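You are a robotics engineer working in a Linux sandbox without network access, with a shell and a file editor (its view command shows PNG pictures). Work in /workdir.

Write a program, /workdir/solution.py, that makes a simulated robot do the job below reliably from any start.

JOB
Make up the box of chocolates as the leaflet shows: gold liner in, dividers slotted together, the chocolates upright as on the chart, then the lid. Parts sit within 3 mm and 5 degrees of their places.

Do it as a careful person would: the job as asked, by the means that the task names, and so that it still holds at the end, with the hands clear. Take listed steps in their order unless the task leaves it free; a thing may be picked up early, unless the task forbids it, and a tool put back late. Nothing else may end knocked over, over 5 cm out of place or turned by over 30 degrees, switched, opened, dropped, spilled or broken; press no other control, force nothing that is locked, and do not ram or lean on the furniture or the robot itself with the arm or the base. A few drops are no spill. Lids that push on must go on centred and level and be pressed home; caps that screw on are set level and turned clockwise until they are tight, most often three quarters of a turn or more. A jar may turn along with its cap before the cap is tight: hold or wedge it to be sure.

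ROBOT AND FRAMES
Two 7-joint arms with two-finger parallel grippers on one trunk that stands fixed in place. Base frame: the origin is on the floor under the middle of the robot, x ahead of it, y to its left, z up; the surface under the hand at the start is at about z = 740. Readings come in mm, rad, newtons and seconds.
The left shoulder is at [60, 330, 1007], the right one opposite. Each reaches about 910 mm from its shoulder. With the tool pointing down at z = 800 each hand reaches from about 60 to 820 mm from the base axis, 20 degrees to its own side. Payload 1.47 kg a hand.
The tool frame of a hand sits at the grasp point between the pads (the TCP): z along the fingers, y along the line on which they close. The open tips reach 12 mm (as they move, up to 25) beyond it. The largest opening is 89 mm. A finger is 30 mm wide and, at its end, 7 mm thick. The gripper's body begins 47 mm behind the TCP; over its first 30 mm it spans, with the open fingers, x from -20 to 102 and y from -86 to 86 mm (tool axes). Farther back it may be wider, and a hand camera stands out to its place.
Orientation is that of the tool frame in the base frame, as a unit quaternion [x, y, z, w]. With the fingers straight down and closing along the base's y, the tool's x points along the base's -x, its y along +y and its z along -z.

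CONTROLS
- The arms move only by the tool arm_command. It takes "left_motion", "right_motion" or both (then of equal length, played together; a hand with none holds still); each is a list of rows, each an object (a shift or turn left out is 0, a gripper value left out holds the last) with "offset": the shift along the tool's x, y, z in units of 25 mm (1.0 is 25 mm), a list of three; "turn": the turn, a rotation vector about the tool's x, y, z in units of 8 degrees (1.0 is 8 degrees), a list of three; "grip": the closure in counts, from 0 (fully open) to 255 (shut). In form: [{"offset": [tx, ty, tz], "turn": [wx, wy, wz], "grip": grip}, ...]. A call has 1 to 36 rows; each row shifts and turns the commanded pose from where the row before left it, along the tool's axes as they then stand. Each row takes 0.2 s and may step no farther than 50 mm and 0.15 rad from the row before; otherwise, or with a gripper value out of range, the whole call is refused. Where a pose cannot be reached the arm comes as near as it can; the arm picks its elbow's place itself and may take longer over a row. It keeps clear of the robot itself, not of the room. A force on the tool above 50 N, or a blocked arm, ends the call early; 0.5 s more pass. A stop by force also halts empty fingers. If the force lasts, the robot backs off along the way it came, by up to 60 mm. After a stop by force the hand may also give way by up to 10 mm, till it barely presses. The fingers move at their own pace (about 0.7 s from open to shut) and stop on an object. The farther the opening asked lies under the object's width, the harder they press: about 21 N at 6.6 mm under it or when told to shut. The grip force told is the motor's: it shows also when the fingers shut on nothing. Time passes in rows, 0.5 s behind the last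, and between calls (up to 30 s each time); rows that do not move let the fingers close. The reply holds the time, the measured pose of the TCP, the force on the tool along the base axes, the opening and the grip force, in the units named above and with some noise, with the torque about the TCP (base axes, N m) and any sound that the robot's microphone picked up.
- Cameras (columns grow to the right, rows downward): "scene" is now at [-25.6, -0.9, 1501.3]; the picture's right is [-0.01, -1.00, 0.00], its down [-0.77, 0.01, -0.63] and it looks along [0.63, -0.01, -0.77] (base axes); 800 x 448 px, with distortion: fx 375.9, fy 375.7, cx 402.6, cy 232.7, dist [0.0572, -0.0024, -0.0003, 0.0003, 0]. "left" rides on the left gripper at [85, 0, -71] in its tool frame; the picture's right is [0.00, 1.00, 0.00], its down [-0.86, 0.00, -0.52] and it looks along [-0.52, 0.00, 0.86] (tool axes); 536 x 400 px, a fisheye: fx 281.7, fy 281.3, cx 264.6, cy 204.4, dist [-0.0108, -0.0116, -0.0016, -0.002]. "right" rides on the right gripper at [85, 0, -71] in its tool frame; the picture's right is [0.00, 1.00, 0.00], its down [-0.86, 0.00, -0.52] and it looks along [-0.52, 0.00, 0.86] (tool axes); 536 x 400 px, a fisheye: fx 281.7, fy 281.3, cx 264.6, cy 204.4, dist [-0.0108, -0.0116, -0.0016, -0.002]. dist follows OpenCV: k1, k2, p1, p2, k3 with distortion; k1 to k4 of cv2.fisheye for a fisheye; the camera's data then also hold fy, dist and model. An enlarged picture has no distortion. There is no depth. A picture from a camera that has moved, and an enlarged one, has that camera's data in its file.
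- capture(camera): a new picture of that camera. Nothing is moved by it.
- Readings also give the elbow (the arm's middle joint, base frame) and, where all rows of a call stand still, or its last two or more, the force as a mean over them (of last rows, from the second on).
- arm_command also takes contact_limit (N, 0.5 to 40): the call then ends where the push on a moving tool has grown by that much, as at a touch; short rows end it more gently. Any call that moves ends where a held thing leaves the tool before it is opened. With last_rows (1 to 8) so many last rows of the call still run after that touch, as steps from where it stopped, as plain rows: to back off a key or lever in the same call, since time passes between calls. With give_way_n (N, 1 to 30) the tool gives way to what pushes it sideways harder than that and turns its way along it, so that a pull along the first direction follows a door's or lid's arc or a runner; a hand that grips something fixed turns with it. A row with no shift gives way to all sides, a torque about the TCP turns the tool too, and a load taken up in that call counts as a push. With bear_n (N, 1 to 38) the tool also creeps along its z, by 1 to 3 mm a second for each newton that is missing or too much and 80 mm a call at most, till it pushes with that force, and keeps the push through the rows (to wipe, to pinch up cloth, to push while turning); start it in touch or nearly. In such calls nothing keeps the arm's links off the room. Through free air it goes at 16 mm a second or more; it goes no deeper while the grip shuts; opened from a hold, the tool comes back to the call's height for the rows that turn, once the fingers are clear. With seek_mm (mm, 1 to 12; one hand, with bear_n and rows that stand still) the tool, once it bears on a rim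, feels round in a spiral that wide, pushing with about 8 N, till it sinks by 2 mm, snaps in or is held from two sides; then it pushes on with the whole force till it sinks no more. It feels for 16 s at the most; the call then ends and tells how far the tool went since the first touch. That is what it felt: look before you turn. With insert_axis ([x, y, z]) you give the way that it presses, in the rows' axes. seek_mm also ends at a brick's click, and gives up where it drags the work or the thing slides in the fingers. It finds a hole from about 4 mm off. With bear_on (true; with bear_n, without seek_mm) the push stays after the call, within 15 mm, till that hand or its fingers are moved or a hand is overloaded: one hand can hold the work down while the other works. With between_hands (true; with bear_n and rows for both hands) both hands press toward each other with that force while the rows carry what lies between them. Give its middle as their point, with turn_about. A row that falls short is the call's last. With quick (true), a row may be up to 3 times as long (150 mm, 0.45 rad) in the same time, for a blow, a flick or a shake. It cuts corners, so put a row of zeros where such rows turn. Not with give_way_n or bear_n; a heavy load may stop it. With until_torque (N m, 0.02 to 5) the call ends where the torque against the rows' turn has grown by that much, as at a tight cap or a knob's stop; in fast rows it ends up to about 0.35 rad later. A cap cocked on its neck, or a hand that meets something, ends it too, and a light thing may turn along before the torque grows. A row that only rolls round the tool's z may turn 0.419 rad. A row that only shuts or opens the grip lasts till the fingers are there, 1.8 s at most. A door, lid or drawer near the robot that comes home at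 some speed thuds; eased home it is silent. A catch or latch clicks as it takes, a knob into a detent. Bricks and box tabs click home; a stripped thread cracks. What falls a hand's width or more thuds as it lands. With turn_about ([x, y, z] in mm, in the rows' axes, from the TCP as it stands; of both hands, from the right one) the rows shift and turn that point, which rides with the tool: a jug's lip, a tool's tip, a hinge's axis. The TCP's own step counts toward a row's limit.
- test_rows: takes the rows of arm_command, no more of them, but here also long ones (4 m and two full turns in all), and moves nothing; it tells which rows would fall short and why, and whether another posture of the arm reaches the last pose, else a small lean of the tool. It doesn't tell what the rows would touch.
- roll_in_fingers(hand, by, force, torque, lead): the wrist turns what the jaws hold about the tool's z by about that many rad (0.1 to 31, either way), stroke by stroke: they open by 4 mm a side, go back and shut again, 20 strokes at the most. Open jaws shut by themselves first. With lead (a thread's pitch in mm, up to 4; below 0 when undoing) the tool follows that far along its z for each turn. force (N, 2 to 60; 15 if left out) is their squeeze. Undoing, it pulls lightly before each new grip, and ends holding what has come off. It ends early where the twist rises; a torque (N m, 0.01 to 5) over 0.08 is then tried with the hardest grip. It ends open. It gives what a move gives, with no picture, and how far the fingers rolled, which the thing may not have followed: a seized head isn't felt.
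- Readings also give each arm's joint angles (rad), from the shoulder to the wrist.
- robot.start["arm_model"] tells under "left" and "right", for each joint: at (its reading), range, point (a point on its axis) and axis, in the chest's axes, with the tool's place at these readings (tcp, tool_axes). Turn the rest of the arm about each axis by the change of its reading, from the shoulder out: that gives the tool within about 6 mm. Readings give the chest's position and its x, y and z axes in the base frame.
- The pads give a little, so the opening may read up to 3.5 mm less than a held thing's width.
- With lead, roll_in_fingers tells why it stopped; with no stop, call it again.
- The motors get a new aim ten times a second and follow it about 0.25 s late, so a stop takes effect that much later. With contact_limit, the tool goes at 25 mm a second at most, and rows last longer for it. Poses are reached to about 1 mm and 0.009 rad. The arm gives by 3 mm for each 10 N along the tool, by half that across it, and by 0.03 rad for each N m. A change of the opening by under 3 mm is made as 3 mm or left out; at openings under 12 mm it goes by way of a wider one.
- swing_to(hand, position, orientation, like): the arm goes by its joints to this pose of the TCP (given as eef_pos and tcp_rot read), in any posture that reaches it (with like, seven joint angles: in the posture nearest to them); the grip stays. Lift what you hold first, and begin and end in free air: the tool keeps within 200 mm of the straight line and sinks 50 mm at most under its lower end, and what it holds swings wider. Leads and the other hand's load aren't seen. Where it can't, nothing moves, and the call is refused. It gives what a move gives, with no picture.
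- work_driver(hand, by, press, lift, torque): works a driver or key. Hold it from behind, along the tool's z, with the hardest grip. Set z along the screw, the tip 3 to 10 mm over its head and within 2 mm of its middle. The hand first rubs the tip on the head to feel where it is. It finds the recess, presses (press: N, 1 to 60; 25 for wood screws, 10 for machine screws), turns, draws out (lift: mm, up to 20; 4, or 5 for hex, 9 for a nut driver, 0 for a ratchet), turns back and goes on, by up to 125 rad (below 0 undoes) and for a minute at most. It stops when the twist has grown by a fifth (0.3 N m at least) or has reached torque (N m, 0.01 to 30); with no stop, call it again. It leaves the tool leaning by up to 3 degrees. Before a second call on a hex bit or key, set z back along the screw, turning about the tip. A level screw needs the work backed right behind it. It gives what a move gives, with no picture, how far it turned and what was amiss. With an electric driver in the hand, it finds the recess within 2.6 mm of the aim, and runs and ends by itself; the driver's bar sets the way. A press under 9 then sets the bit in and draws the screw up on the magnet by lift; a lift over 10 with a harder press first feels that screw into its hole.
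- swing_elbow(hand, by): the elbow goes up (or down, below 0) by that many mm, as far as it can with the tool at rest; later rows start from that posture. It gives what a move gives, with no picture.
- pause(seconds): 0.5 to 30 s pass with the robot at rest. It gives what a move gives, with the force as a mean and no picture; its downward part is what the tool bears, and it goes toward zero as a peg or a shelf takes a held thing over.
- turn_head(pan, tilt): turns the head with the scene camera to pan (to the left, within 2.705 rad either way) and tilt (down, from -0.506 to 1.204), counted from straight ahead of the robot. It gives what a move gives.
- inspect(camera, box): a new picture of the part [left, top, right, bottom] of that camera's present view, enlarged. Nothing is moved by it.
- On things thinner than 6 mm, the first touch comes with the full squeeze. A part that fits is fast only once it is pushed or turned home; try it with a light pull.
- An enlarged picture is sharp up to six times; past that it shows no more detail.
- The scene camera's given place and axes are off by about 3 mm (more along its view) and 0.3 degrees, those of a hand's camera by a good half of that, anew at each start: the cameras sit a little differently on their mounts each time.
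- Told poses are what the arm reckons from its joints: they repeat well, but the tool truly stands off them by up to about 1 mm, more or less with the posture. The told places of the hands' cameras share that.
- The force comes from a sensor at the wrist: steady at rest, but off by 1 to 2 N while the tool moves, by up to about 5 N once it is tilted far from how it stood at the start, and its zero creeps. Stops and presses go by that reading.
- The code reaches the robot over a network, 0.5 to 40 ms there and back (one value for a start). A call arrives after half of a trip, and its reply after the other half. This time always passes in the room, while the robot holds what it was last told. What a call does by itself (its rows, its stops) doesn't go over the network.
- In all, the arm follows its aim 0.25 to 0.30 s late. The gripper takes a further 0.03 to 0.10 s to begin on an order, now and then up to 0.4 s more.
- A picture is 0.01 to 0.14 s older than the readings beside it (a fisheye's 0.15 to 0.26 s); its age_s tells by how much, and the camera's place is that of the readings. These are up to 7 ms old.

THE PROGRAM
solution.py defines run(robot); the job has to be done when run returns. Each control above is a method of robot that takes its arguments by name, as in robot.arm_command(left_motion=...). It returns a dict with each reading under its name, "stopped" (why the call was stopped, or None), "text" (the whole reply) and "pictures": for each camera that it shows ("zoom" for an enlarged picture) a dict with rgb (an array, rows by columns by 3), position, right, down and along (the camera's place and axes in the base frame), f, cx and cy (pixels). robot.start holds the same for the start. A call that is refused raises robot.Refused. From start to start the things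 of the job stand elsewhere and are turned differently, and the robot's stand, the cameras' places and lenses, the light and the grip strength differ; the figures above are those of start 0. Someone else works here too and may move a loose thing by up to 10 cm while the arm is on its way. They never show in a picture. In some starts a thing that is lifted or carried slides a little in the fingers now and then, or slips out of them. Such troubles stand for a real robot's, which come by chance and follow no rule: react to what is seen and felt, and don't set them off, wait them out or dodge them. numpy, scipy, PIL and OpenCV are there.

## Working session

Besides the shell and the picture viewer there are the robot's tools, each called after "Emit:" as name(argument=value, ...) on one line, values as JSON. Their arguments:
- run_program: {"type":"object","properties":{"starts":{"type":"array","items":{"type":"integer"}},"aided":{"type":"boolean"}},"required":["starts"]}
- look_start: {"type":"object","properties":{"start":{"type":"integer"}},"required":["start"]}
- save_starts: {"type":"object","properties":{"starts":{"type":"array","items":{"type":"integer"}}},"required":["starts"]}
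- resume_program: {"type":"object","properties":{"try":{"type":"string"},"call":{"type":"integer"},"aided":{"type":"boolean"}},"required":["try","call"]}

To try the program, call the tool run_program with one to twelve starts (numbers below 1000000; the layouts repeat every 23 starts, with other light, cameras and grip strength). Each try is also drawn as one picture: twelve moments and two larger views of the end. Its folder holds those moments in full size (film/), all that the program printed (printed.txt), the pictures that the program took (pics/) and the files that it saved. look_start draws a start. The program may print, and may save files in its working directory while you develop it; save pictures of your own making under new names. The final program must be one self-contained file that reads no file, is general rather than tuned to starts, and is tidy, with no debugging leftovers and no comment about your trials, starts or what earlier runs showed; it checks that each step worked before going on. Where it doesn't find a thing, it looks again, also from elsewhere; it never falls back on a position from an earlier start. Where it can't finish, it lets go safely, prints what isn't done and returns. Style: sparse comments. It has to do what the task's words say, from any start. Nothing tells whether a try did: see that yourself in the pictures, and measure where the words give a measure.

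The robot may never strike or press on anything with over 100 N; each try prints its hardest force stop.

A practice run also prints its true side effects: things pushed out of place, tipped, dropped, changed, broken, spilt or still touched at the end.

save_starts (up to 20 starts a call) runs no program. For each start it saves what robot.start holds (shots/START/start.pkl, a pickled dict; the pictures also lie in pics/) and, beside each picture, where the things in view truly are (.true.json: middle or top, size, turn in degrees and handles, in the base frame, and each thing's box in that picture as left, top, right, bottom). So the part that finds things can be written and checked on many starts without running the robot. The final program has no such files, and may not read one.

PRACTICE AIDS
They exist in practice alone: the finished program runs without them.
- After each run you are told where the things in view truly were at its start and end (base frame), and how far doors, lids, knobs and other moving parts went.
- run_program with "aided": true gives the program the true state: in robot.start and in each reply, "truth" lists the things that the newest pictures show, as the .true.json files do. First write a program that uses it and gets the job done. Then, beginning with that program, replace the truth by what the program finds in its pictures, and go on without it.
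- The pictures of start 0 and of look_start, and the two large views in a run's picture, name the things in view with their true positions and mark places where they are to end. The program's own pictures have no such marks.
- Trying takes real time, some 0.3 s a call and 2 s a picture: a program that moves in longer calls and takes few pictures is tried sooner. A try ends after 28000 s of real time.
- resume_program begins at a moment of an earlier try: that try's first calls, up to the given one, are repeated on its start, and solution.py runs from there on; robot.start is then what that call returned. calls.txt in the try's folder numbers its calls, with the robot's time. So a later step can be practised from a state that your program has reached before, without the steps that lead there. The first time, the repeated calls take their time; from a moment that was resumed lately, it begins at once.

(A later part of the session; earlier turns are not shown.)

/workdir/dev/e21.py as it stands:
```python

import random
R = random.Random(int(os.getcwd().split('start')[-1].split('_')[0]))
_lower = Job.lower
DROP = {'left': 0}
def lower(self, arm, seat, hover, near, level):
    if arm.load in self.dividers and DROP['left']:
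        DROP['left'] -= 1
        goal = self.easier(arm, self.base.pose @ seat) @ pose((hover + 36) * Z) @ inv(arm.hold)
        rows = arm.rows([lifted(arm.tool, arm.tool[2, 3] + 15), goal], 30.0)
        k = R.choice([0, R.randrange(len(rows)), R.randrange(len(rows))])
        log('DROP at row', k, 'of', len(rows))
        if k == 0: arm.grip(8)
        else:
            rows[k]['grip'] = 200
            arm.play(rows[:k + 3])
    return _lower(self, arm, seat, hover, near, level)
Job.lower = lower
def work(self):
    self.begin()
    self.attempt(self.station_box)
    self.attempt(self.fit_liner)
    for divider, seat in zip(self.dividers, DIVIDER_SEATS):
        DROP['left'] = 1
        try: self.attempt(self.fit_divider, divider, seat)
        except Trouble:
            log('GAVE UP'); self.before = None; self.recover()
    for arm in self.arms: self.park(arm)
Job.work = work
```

```bash
cd /workdir
for s in 104 111 113; do sed -n '/fit_divider/,$p' runs/027_start$s/log.txt | grep "DROP\|seek\|hand.over\|lay_flat\|TROUBLE\|GAVE\|confirm \[\|picked\|rror" | grep -v "slipped" | sed 's/ split.*//; s/ \+/ /g; s/the //g; s/ divider//; s/\([0-9]\)\.[0-9]*\([] ]\)/\1\2/g' | cut -d' ' -f3- | cut -c1-70| paste -sd'|' | sed 's/|DROP/\nDROP/g' | cut -c1-420; echo; done
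```

```text
picked right w 1 N 24.3
DROP at row 6 of 16|seek [ 615 -280 768] -90 0 [ 624 -282 772] [-11 10 -89] 14 0.38|seek [ 300 -556 749 ] 135 0 [ 297 -555 753] [-18 -59 127 ] 49 0.05|seek [ 242 -533 794 ] 135 0 [ 227 -508 791 ] [ 13 31 128] 27 0.22|seek [ 286 -566 762 ] 135 0 [ 293 -571 759] [ 53 133 69] 124 0.05|TROUBLE long doesn't show|seek [ 615 -280 768] -90 0 [ 630 -284 757] [ 50 -50 -79] 65 0.48|seek [ 275 -483 749 ] 93 0 [ 272 -479 745] [11
DROP at row 7 of 17|seek [ 645 -280 768] -90 0 [ 659 -293 764] [-48 47 -80] 61 0.6|seek [ 613 -329 768] 90 0 [ 613 -328 757 ] [28 28 86] 36 0.32|seek [ 660 -270 777] 90 0 [ 659 -256 766] [55 55 77] 71 0.56|seek [ 629 -321 768] 90 0 [ 623 -322 772] [15 15 89] 20 0.22|TROUBLE long doesn't show|seek [ 645 -280 768] -90 0 [ 660 -282 763] [-48 48 -80] 62 0.66|seek [ 613 -329 768] 90 0 [ 614 -325 752] [18 19 87] 24 0.24|se
DROP at row 0 of 16|seek [ 526 -280 768] -90 0 [ 529 -281 763] [ -0 0 -89] 0 0.91|picked right w 1 N 23.8|TROUBLE short doesn't go home|picked right w 1 N 24.4|TROUBLE short doesn't go home|picked right w 1 N 23.9|TROUBLE short doesn't go home|GAVE UP|seek [ 556 -280 768] -90 0 [ 559 -279 762] [ 0 -0 -89] 0 1.0|picked right w 1 N 23.6
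DROP at row 0 of 16|seek [ 556 -280 768] -90 0 [ 567 -279 759] [-84 83 -58] 110 0.78|seek [ 271 -435 749 ] 90 0 [ 266 -434 744] [-127 -127 0] 179 0.0|seek [ 286 -574 762 ] 135 0 [ 282 -573 764] [-24 -63 123] 53 0.07|seek [ 304 -568 749 ] 135 0 [ 304 -572 750] [ -65 -164 9] 173 0.0|TROUBLE short doesn't show|seek [ 556 -280 768] -90 0 [ 567 -279 762 ] [-69 67 -69] 88 0.79|seek [ 290 -578 762 ] 135 0 [ 281 -576 765] [-
DROP at row 2 of 16|seek [ 585 -280 768] -90 0 [ 590 -277 762] [ 0 -0 -88] 0 1.0|picked right w 1 N 24.2|confirm [2 0 2] 1.0

picked right w 2 N 20.4
DROP at row 6 of 16|seek [ 713 -280 768] -90 0 [ 694 -287 760 ] [ 8 -10 -89] 12 0.56|seek [ 242 -530 794 ] 153 0 [ 254 -543 791] [ -45 -159 36] 153 0.2|seek [756 642 768 ] 0 0 [754 650 761] [-159 -0 2] 159 0.6|seek [ 231 -545 794 ] 153 0 [ 237 -543 782] [ -4 -22 152] 16 0.32|TROUBLE long doesn't show|seek [ 713 -280 768] -90 0 [ 720 -279 765] [-117 118 -23] 160 0.35|seek [ 246 -530 794 ] 153 0 [ 254 -535 793] [ -3 -2
DROP at row 6 of 18|seek [ 743 -280 768] -90 0 [ 758 -279 769] [-31 30 -86] 39 0.63|seek [ 757 -274 777] 90 0 [ 758 -268 770] [-81 -81 60] 106 0.69|seek [ 265 -511 794 ] 135 0 [ 242 -495 797] [ 61 135 61] 131 0.21|seek [ 265 -537 794 ] 135 0 [ 265 -539 791] [ -1 -5 126] 4 0.35|TROUBLE long doesn't show|seek [ 743 -280 768] -90 0 [ 756 -279 771] [ 100 -105 -34] 139 0.62|seek [266 63 771 ] 90 0 [284 64 765] [75 76 61] 
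DROP at row 6 of 16|seek [ 654 -280 768] -90 0 [ 651 -268 754] [ 73 -75 -66] 97 0.69|seek [266 24 771 ] 90 0 [275 36 763] [-13 -15 89 ] 18 0.72|seek [ 739 -274 768] 90 0 [ 748 -262 765] [117 117 21] 161 0.72|seek [496 642 768 ] 0 0 [495 657 771] [109 -0 0] 109 0.55|TROUBLE short doesn't show|seek [ 654 -280 768] -90 0 [ 651 -265 754] [ 75 -79 -62] 101 0.56|seek [266 36 771 ] 90 0 [275 42 760] [ -8 -20 90] 20 0.71|see
DROP at row 0 of 17|seek [ 683 -280 768] -90 0 [ 690 -280 763] [ 0 -0 -90 ] 0 0.97|picked right w 2 N 20.2|confirm [1 0 0] 1.0

picked right w 2 N 24.5
DROP at row 20 of 29|seek [ 713 -327 768] -90 0 [ 719 -320 758] [ 11 -14 -89] 16 0.54|seek [ 793 -136 903] 0 0 [ 803 -134 893] [91 2 -1] 91 0.59|seek [793 -56 903 ] 0 0 [784 -46 897] [112 0 -0] 112 0.38|seek [ 911 -114 756] 90 0 [ 921 -113 754] [-88 -89 53] 118 0.74|TROUBLE long doesn't show|seek [ 713 -327 768] -90 0 [ 716 -325 769] [ 13 -14 -89] 17 0.51|seek [261 418 794 ] 0 0 [262 432 789] [118 -9 0] 118 0.21|seek
DROP at row 8 of 29|seek [ 743 -327 768] -90 0 [ 754 -326 776] [-35 32 -87 ] 42 0.52|seek [ 757 -321 777] 90 0 [ 754 -318 781] [57 56 77] 73 0.68|seek [268 71 768 ] 90 0 [281 70 769 ] [76 76 65] 99 0.59|seek [296 33 749 ] 87 0 [302 24 732] [-14 -12 89 ] 16 0.68|TROUBLE long doesn't show|seek [ 743 -327 768] -90 0 [ 759 -335 762] [-49 50 -79] 64 0.62|seek [ 757 -321 777] 90 0 [ 754 -325 780] [56 55 78] 71 0.59|seek [4
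DROP at row 11 of 16|seek [ 624 -327 768] -90 0 [ 626 -342 769] [ 15 -15 -88] 19 0.71|seek [ 711 -348 768] 90 0 [ 714 -345 769] [-12 -11 89] 15 0.67|seek [ 735 -321 768] 90 0 [ 746 -312 765] [116 117 21] 160 0.62|seek [ 652 -325 768] 90 0 [ 657 -329 762] [-0 0 90] 0 0.88|picked right w 2 N 24.3|confirm [0 0 0] 1.0|picked right w 2 N 24.2
DROP at row 0 of 16|seek [ 654 -327 768] -90 0 [ 649 -338 754] [ 63 -66 -72] 83 0.7|seek [ 735 -313 768] 90 0 [ 744 -307 768] [116 116 20] 160 0.68|seek [ 711 -348 768] 90 0 [ 714 -333 769] [-13 -14 89] 17 0.72|seek [ 676 -254 756] 135 0 [ 675 -248 760] [ 66 157 25] 161 0.89|TROUBLE short is not where it was|seek [ 654 -327 768] -90 0 [ 654 -341 751] [ 119 -118 -16] 164 0.78|seek [ 735 -313 768] 90 0 [ 743 -308 770] 
DROP at row 4 of 18|seek [ 683 -327 768] -90 0 [ 685 -345 766] [ 13 -12 -89] 16 0.54|seek [ 843 -506 756 ] 138 0 [ 841 -516 757] [-26 -68 126] 57 0.1|seek [ 925 -612 749 ] 117 0 [ 925 -612 749] [ -0 1 118] 1 0.0|seek [ 704 -325 768] 90 0 [ 716 -312 763] [116 117 22] 159 0.73|TROUBLE short doesn't show|seek [ 683 -327 768] -90 0 [ 694 -322 757] [-80 80 -61] 104 0.65|seek [ 469 -661 749 ] 0 0 [ 475 -663 748] [-168 1 -0
```

```bash
cd /workdir && ls src dev && wc -l src/*.py && cat mk.sh
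```

```text
dev:
a1.py
a10.py
a11.py
a12.py
a13.py
a14.py
a15.py
a16.py
a17.py
a18.py
a19.py
a2.py
a20.py
a21.py
a22.py
a23.py
a24.py
a25.py
a26.py
a27.py
a3.py
a30.py
a4.py
a5.py
a6.py
a7.py
a8.py
a9.py
base.py
base2.py
draw.py
e1.py
e10.py
e11.py
e12.py
e2.py
e20.py
e21.py
e3.py
e30.py
e4.py
e5.py
e6.py
e7.py
e8.py
e9.py
ed.py
f2.py
f3.py
f4.py
f5.py
fv.py
hook.py
kin.py
lg.sh
lib.py
m1.png
m2.png
m3.png
mont.py
old_sweet.txt
ov0.png
ov1.png
ov2.png
ov3.png
p1.py
p2.py
p3.py
q1.py
q2.py
q3.py
q4.py
reg.py
s1.py
s2.py
s3.py
s4.py
t.py
tt.py
tt2.py
util.py

src:
a_geom.py
b_fit.py
b_parts.py
b_sweet.py
b_table.py
c_arm.py
d_grasp.py
e_place.py
f_job.py
  172 src/a_geom.py
  193 src/b_fit.py
  109 src/b_parts.py
  155 src/b_sweet.py
  176 src/b_table.py
  157 src/c_arm.py
   90 src/d_grasp.py
  281 src/e_place.py
  309 src/f_job.py
 1642 total
#!/bin/bash
cd /workdir; cat src/*.py dev/hook.py "$@" > solution.py; python3 -c "import ast;ast.parse(open('solution.py').read())"
```

```bash
cd /workdir && cat src/a_geom.py src/b_fit.py
```

```text
"""Makes up the box of chocolates: liner, dividers, chocolates as on the chart, lid."""
import functools

import cv2
import numpy as np
from scipy import ndimage, optimize
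from scipy.spatial.transform import Rotation

HANDS = ('left', 'right')
X, Y, Z = np.eye(3)
RANDOM = np.random.default_rng(1)


class Trouble(Exception):
    """A step that did not come off."""


# ---------------------------------------------------------------- geometry

def unit(v):
    v = np.asarray(v, float)
    return v / np.maximum(np.linalg.norm(v, axis=-1, keepdims=True), 1e-12)


def pose(p=(0, 0, 0), turn=(0, 0, 0)):
    """A 4 x 4 pose from a place and a rotation vector or matrix."""
    T = np.eye(4)
    turn = np.array(turn, float)
    T[:3, :3] = turn if turn.ndim == 2 else cv2.Rodrigues(turn)[0]
    T[:3, 3] = p
    return T


def inv(T):
    return np.linalg.inv(T)


def apply(T, points):
    return np.asarray(points, float) @ T[:3, :3].T + T[:3, 3]


def shifted(T, by):
    return pose(by) @ T


def turned(T, turn, about):
    return pose(about, turn) @ pose(-np.asarray(about, float)) @ T


def rotvec(T):
    return Rotation.from_matrix(T[:3, :3]).as_rotvec()


def gap(A, B):
    """Distance (mm) and angle (rad) between two poses."""
    return np.linalg.norm(A[:3, 3] - B[:3, 3]), np.linalg.norm(rotvec(inv(A) @ B))


def yaw_of(T):
    return np.arctan2(T[1, 0], T[0, 0])


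def angle(a, b):
    return np.arccos(np.clip(unit(a) @ unit(b), -1, 1))


def heading(yaw):
    return np.array([np.cos(yaw), np.sin(yaw), 0.0])


def corners(lo, hi):
    return np.array([[x, y, z] for x in (lo[0], hi[0]) for y in (lo[1], hi[1]) for z in (lo[2], hi[2])], float)


HALF_TURN = pose(turn=np.pi * Z)
DOWN = pose(turn=np.pi * Y)


# ---------------------------------------------------------------- shapes

class Shape:
    """Blocks (low and high corner) that make up a thing, and the edges that show on it."""

    def __init__(self, blocks, edges=(), colour=None, piece=12.0):
        self.blocks = np.array(blocks, float)
        self.lo, self.hi = self.blocks[:, 0].min(0), self.blocks[:, 1].max(0)
        self.corners = corners(self.lo, self.hi)
        self.edges, self.colour = np.array(edges, float).reshape(-1, 2, 3), colour
        points = []
        for a, b in self.edges:
            count = max(1, round(np.linalg.norm(b - a) / piece))
            points += [a + np.outer((i + np.linspace(0.14, 0.86, 8)) / count, b - a) for i in range(count)]
        self.points = np.array(points)

    def hit(self, T, origin, rays, grow=0.0):
        """How far along each ray the thing begins."""
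        o = apply(inv(T), origin)
        d = (rays @ T[:3, :3])[..., None, :]
        d = np.where(abs(d) < 1e-9, 1e-9, d)
        a, b = (self.blocks[:, 0] - grow - o) / d, (self.blocks[:, 1] + grow - o) / d
        near, far = np.minimum(a, b).max(-1), np.maximum(a, b).min(-1)
        return np.where((near < far) & (near > 0), near, np.inf).min(-1)

    def distance(self, T, points):
        p = apply(inv(T), points)[..., None, :]
        d = np.maximum(self.blocks[:, 0] - p, p - self.blocks[:, 1])
        return (np.linalg.norm(np.maximum(d, 0), axis=-1) + np.minimum(d.max(-1), 0)).min(-1)


def ring(a, b, z):
    c = [(-a, -b, z), (a, -b, z), (a, b, z), (-a, b, z)]
    return [(c[i], c[(i + 1) % 4]) for i in range(4)]


def tray(length, width, height, wall, floor):
    a, b = length / 2, width / 2
    blocks = [((-a, -b, 0), (a, b, floor)),
              ((-a, -b, 0), (a, wall - b, height)), ((-a, b - wall, 0), (a, b, height)),
              ((-a, -b, 0), (wall - a, b, height)), ((a - wall, -b, 0), (a, b, height))]
    return blocks, (ring(a, b, height) + ring(a - wall, b - wall, height)
                    + ring(a, b, 0) + ring(a - wall, b - wall, floor))


def slab(lo, hi):
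    c = corners(lo, hi)
    return [(lo, hi)], [(c[i], c[i | k]) for i in range(8) for k in (1, 2, 4) if not i & k]


def skin(blocks, spacing):
    """Points on the faces of blocks."""
    points = []
    for lo, hi in np.array(blocks, float):
        grid = np.stack(np.meshgrid(*[np.linspace(a, b, int((b - a) / spacing) + 2) for a, b in zip(lo, hi)]), -1)
        points.append(grid[((grid == lo) | (grid == hi)).any(-1)])
    return np.vstack(points)


def tip_reach(opening):
    """How far the finger tips lie beyond the TCP."""
    return np.sqrt(55 ** 2 - (opening / 2 - 9.2) ** 2) - 29.5


def gripper(opening):
    w, t = opening / 2, tip_reach(opening)
    blocks = [((-22, -52 - w / 2, -80), (22, 52 + w / 2, -43)), ((-40, -46, -150), (40, 46, -66))]
    for s in (-1, 1):
        for x, y0, y1, z0, z1 in ((16, w, w + 7, t - 45, t), (14, w, w + 13, t - 45, t - 17),
                                  (18, w + 2, w + 20, t - 60, t - 42), (18, w / 2 + 2, w / 2 + 32, -60, t - 52)):
            blocks.append(((-x, min(s * y0, s * y1), z0), (x, max(s * y0, s * y1), z1)))
    return Shape(blocks)


@functools.cache
def hand_points(opening):
    """Points all over the hand, with its camera and wrist; all but the fingers are drawn a little large."""
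    w = opening / 2
    body = [((-25, -62 - 0.6 * w, -82), (25, 62 + 0.6 * w, -40)), ((20, -36, -115), (107, 36, -44)),
            ((-46, -50, -290), (46, 50, -66))]
    return np.vstack([skin(gripper(opening).blocks[2:], 4.0), skin(body, 8.0)])


def finger_tips(opening):
    """The fingers' ends with the edges that make their outline in the hand's camera."""
    w, t = opening / 2, tip_reach(opening)
    blocks, edges = [], []
    for s in (-1, 1):
        for x0, x1, y0, y1, z in ((-14.6, 15, w, w + 2, t - 2.7), (-15, 15.8, w + 2, w + 7, t - 3.8)):
            blocks.append(((x0, min(s * y0, s * y1), t - 45), (x1, max(s * y0, s * y1), z)))
        edges += [((12, s * w, t - 2.7), (-12, s * w, t - 2.7)), ((-14.6, s * w, t - 5.7), (-14.6, s * w, t - 35)),
                  ((15.8, s * (w + 7), t - 5), (15.8, s * (w + 7), t - 16)),
                  ((15.8, s * (w + 2.8), t - 3.8), (15.8, s * (w + 6.4), t - 3.8))]
    return Shape(blocks, edges, colour=(-0.33, -0.33, -0.33), piece=5.0)


# ---------------------------------------------------------------- pictures

def lens(cam, local):
    """Pixels of points given in the camera's axes, with the lens's distortion."""
    x, y, z = np.moveaxis(local, -1, 0)
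    k = cam['dist']
    if cam['model'] == 'fisheye':
        r = np.maximum(np.hypot(x, y), 1e-9)
        t = np.arctan2(r, z)
        g = t * (1 + k[0] * t ** 2 + k[1] * t ** 4 + k[2] * t ** 6 + k[3] * t ** 8) / r
    else:
        r2 = (x * x + y * y) / z ** 2
        g = (1 + k[0] * r2 + k[1] * r2 ** 2) / z
    return np.stack([cam['f'] * g * x + cam['cx'], cam['fy'] * g * y + cam['cy']], -1)


def camera_pose(cam):
    u, _, v = np.linalg.svd(np.stack([cam['right'], cam['down'], cam['along']], 1))
    return pose(cam['position'], u @ v)


class View:
    """An enlarged (undistorted) picture; screens are the shapes and poses of what the hand has before it."""

    def __init__(self, picture, T, screens=()):
        self.rgb = picture['rgb'].astype(np.float32)
        self.f, self.centre = picture['f'], np.array([picture['cx'], picture['cy']])
        self.size = np.array(self.rgb.shape[1::-1])
        self.T, self.screens = T, screens

    @property
    def place(self):
        return self.T[:3, 3]

    def move(self, change):
        self.T = change @ self.T

    def local(self, points):
        return (np.asarray(points, float) - self.place) @ self.T[:3, :3]

    def project(self, points):
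        p = self.local(points)
        return self.f * p[..., :2] / np.maximum(p[..., 2:], 1.0) + self.centre

    def rays(self, uv):
        d = (np.asarray(uv, float) - self.centre) / self.f
        return np.concatenate([d, np.ones_like(d[..., :1])], -1) @ self.T[:3, :3].T

    def at_height(self, uv, z):
        d = self.rays(uv)
        return self.place + d * (z - self.place[2]) / d[..., 2:]

    def inside(self, uv, margin=3):
        return ((uv > margin) & (uv < self.size - 1 - margin)).all(-1)

    def hidden(self, points, grow=2.0):
        covered = np.zeros(np.shape(points)[:-1], bool)
        for shape, T in self.screens:
            covered |= shape.hit(T, self.place, points - self.place, grow) < 1
        return covered

    def sample(self, uv, image=None):
        image = self.rgb if image is None else image
        grid = np.asarray(uv, np.float32).reshape(-1, uv.shape[-2], 2)
        out = cv2.remap(image, grid, None, cv2.INTER_LINEAR, borderMode=cv2.BORDER_REPLICATE)
        return out.reshape(uv.shape[:-1] + image.shape[2:])


def tint(rgb, colour):
    """How strongly a colour tends to that of a material; the light's colour only adds a constant."""
    return np.log(rgb + 12) @ np.array(colour, np.float32)


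# ---------------------------------------------------------------- fitting a shape's edges to pictures

class Edges:
    """The contrast across each visible piece of a shape's edges, and how a change of pose moves the piece."""

    def __init__(self, view, shape, T, pivot, others, reach):
        points = apply(T, shape.points)
        uv = view.project(points)
        rays = points - view.place
        seen = view.inside(uv) & (shape.hit(T, view.place, rays, -0.12) > 0.999) & ~view.hidden(points, 1.0 + reach / 3)
        for other, place, margin in others:
            seen &= other.hit(place, view.place, rays, margin) > 0.999
        run = uv[:, -1] - uv[:, 0]
        keep = (seen.sum(1) >= 5) & (np.linalg.norm(run, axis=1) > 2)
        self.count = int(keep.sum())
        if not self.count:
            return
        uv, seen = uv[keep], seen[keep]
        normal = unit(run[keep] @ [[0, 1], [-1, 0]])
        mid = (points[keep] * seen[..., None]).sum(1) / seen.sum(1)[:, None]
        self.uv = view.project(mid)
        slope = np.stack([((view.project(mid + 0.01 * d) - self.uv) * normal).sum(1) for d in pivot[:3, :3].T], 1) / 0.01
        self.scale = np.linalg.norm(slope, axis=1)
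        slope /= self.scale[:, None]
        self.jacobian = np.hstack([slope, np.cross(apply(inv(pivot), mid), slope)])
        self.step = reach / 30
        offsets = np.arange(-30, 31) * self.step
        across = uv[:, :, None] + (self.scale[:, None] * offsets)[:, None, :, None] * normal[:, None, None]
        pixel = 1 / np.median(self.scale)
        blur = max(0.6, 0.7 * self.step / pixel)
        profile = view.sample(across, cv2.GaussianBlur(view.rgb, (0, 0), blur))
        profile = (profile * seen[..., None, None]).sum(1) / seen.sum(1)[:, None, None]
        width = 2.5 * np.hypot(blur, 0.7) / (self.scale[:, None] * self.step)
        self.contrast = np.linalg.norm(np.gradient(profile, axis=1), axis=2) * width / (profile.mean((1, 2))[:, None] + 30)
        sides = [np.isfinite(shape.hit(T, view.place, view.rays(self.uv + s * normal * self.scale[:, None])))
                 for s in (-0.3, 0.3)]
        outline = sides[1].astype(int) - sides[0]
        rise = np.gradient(tint(profile, shape.colour), axis=1) * width * outline[:, None]
        self.score = self.contrast / (self.contrast + 0.2) + (1 + 2 * (reach > 7)) * rise / (abs(rise) + 0.3)

    def nearest(self, spread):
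        """Offset (mm) and strength of the picture's edge beside each piece."""
        c = self.contrast
        peak = (c[:, 1:-1] > c[:, :-2]) & (c[:, 1:-1] >= c[:, 2:])
        weight = peak * c[:, 1:-1] * np.exp(-0.5 * (np.arange(-29, 30) * self.step / spread) ** 2)
        i, rows = weight.argmax(1) + 1, np.arange(self.count)
        a, b, d = c[rows, i - 1], c[rows, i], c[rows, i + 1]
        offset = (i - 30 + np.clip(0.5 * (a - d) / np.minimum(a - 2 * b + d, -1e-9), -1, 1)) * self.step
        return offset, np.where(weight.max(1) > 0, b / (b + 0.15), 0)


def search(found, spread, size, count=1200):
    """The change of pose that scores best, from ever tighter samples round the best so far."""
    score, jacobian = np.vstack([e.score for e in found]), np.vstack([e.jacobian for e in found])
    step, rows = found[0].step, np.arange(len(score))
    tries = RANDOM.normal(size=(2 * count, 6)) * spread * 1.2
    for width, keep in ((0.45, 80), (0.3, 50), (0.2, 25), (0.12, 10), (0.07, 1)):
        width *= size
        soft = ndimage.grey_dilation(score, structure=-0.3 * (np.arange(-8, 9)[None] * step / width) ** 2)
        at = np.clip(tries @ jacobian.T / step + 30, 0, 59.999)
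        low = at.astype(int)
        value = (soft[rows, low] * (1 + low - at) + soft[rows, low + 1] * (at - low)).sum(1)
        best = tries[np.argsort(0.25 * ((tries / spread) ** 2).sum(1) - value)[:keep]]
        shape = np.linalg.cholesky(np.linalg.inv(jacobian.T @ jacobian / len(rows) / width ** 2 * 6 + np.diag(spread ** -2)))
        tries = np.vstack([best, RANDOM.choice(best, count) + RANDOM.normal(size=(count, 6)) * RANDOM.random((count, 1)) @ shape.T])
    return best[0]


def fit(views, shape, start, spread, others=(), pivot=None):
    """Fits a shape's pose. spread: how unsure its place (mm) and turn (rad) are, in its own frame or the pivot's.
    Returns the pose and the share of its edges that the pictures bear out."""
    first = pivot = start if pivot is None else pivot
    offset = inv(pivot) @ start
    loose = spread = np.array(spread, float)
    levers = np.append(np.ones(3), [np.linalg.norm(np.cross(apply(offset, shape.corners), d), axis=1).max() for d in (X, Y, Z)])

    def edges(reach):
        found = [Edges(view, shape, pivot @ offset, pivot, others, reach) for view in views]
        return [e for e in found if e.count]

    while True:
        size = (loose * levers).max()
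        found = edges(max(3.5 * size, 2.0))
        if sum(e.count for e in found) < 4:
            return start, 0.0
        change = search(found, loose, size)
        pivot = pivot @ pose(change[:3], change[3:])
        if size < 0.6:
            break
        loose = np.minimum(loose, 0.42 * size / levers)
    for near in (0.45, 0.3, 0.3):
        found = edges(1.5)
        if not found:
            return start, 0.0
        jacobian = np.vstack([e.jacobian for e in found])
        noise = np.concatenate([np.maximum(0.12, 0.4 / e.scale) for e in found])
        aside, strength = np.hstack([e.nearest(np.maximum(near, 1 / np.median(e.scale))) for e in found])
        moved = inv(first) @ pivot
        moved = np.concatenate([moved[:3, 3], rotvec(moved)])
        change = np.zeros(6)
        for _ in range(5):
            miss = (aside - jacobian @ change) / noise
            weight = strength / (1 + miss ** 2 / 2) ** 2 / noise ** 2 / 2
            change = np.linalg.solve((jacobian.T * weight) @ jacobian + np.diag(spread ** -2),
                                     jacobian.T @ (weight * aside) - moved / spread ** 2)
        pivot = pivot @ pose(change[:3], change[3:])
    return pivot @ offset, float(np.mean((abs(miss) < 3) & (strength > 0.3)))


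def sure_fit(views, shape, start, spread, others=(), pivot=None):
    """The same, tried again from farther afield as long as the result is doubtful."""
    T, quality = fit(views, shape, start, spread, others, pivot)
    for wider in (2, 3, 3, 5):
        if quality < 0.92:
            again = fit(views, shape, start, np.multiply(spread, wider), others, pivot)[0]
            again = fit(views, shape, again, spread, others, None if pivot is None else again @ inv(start) @ pivot)
            T, quality = again if again[1] > quality + 0.03 else (T, quality)
    return T, quality
```

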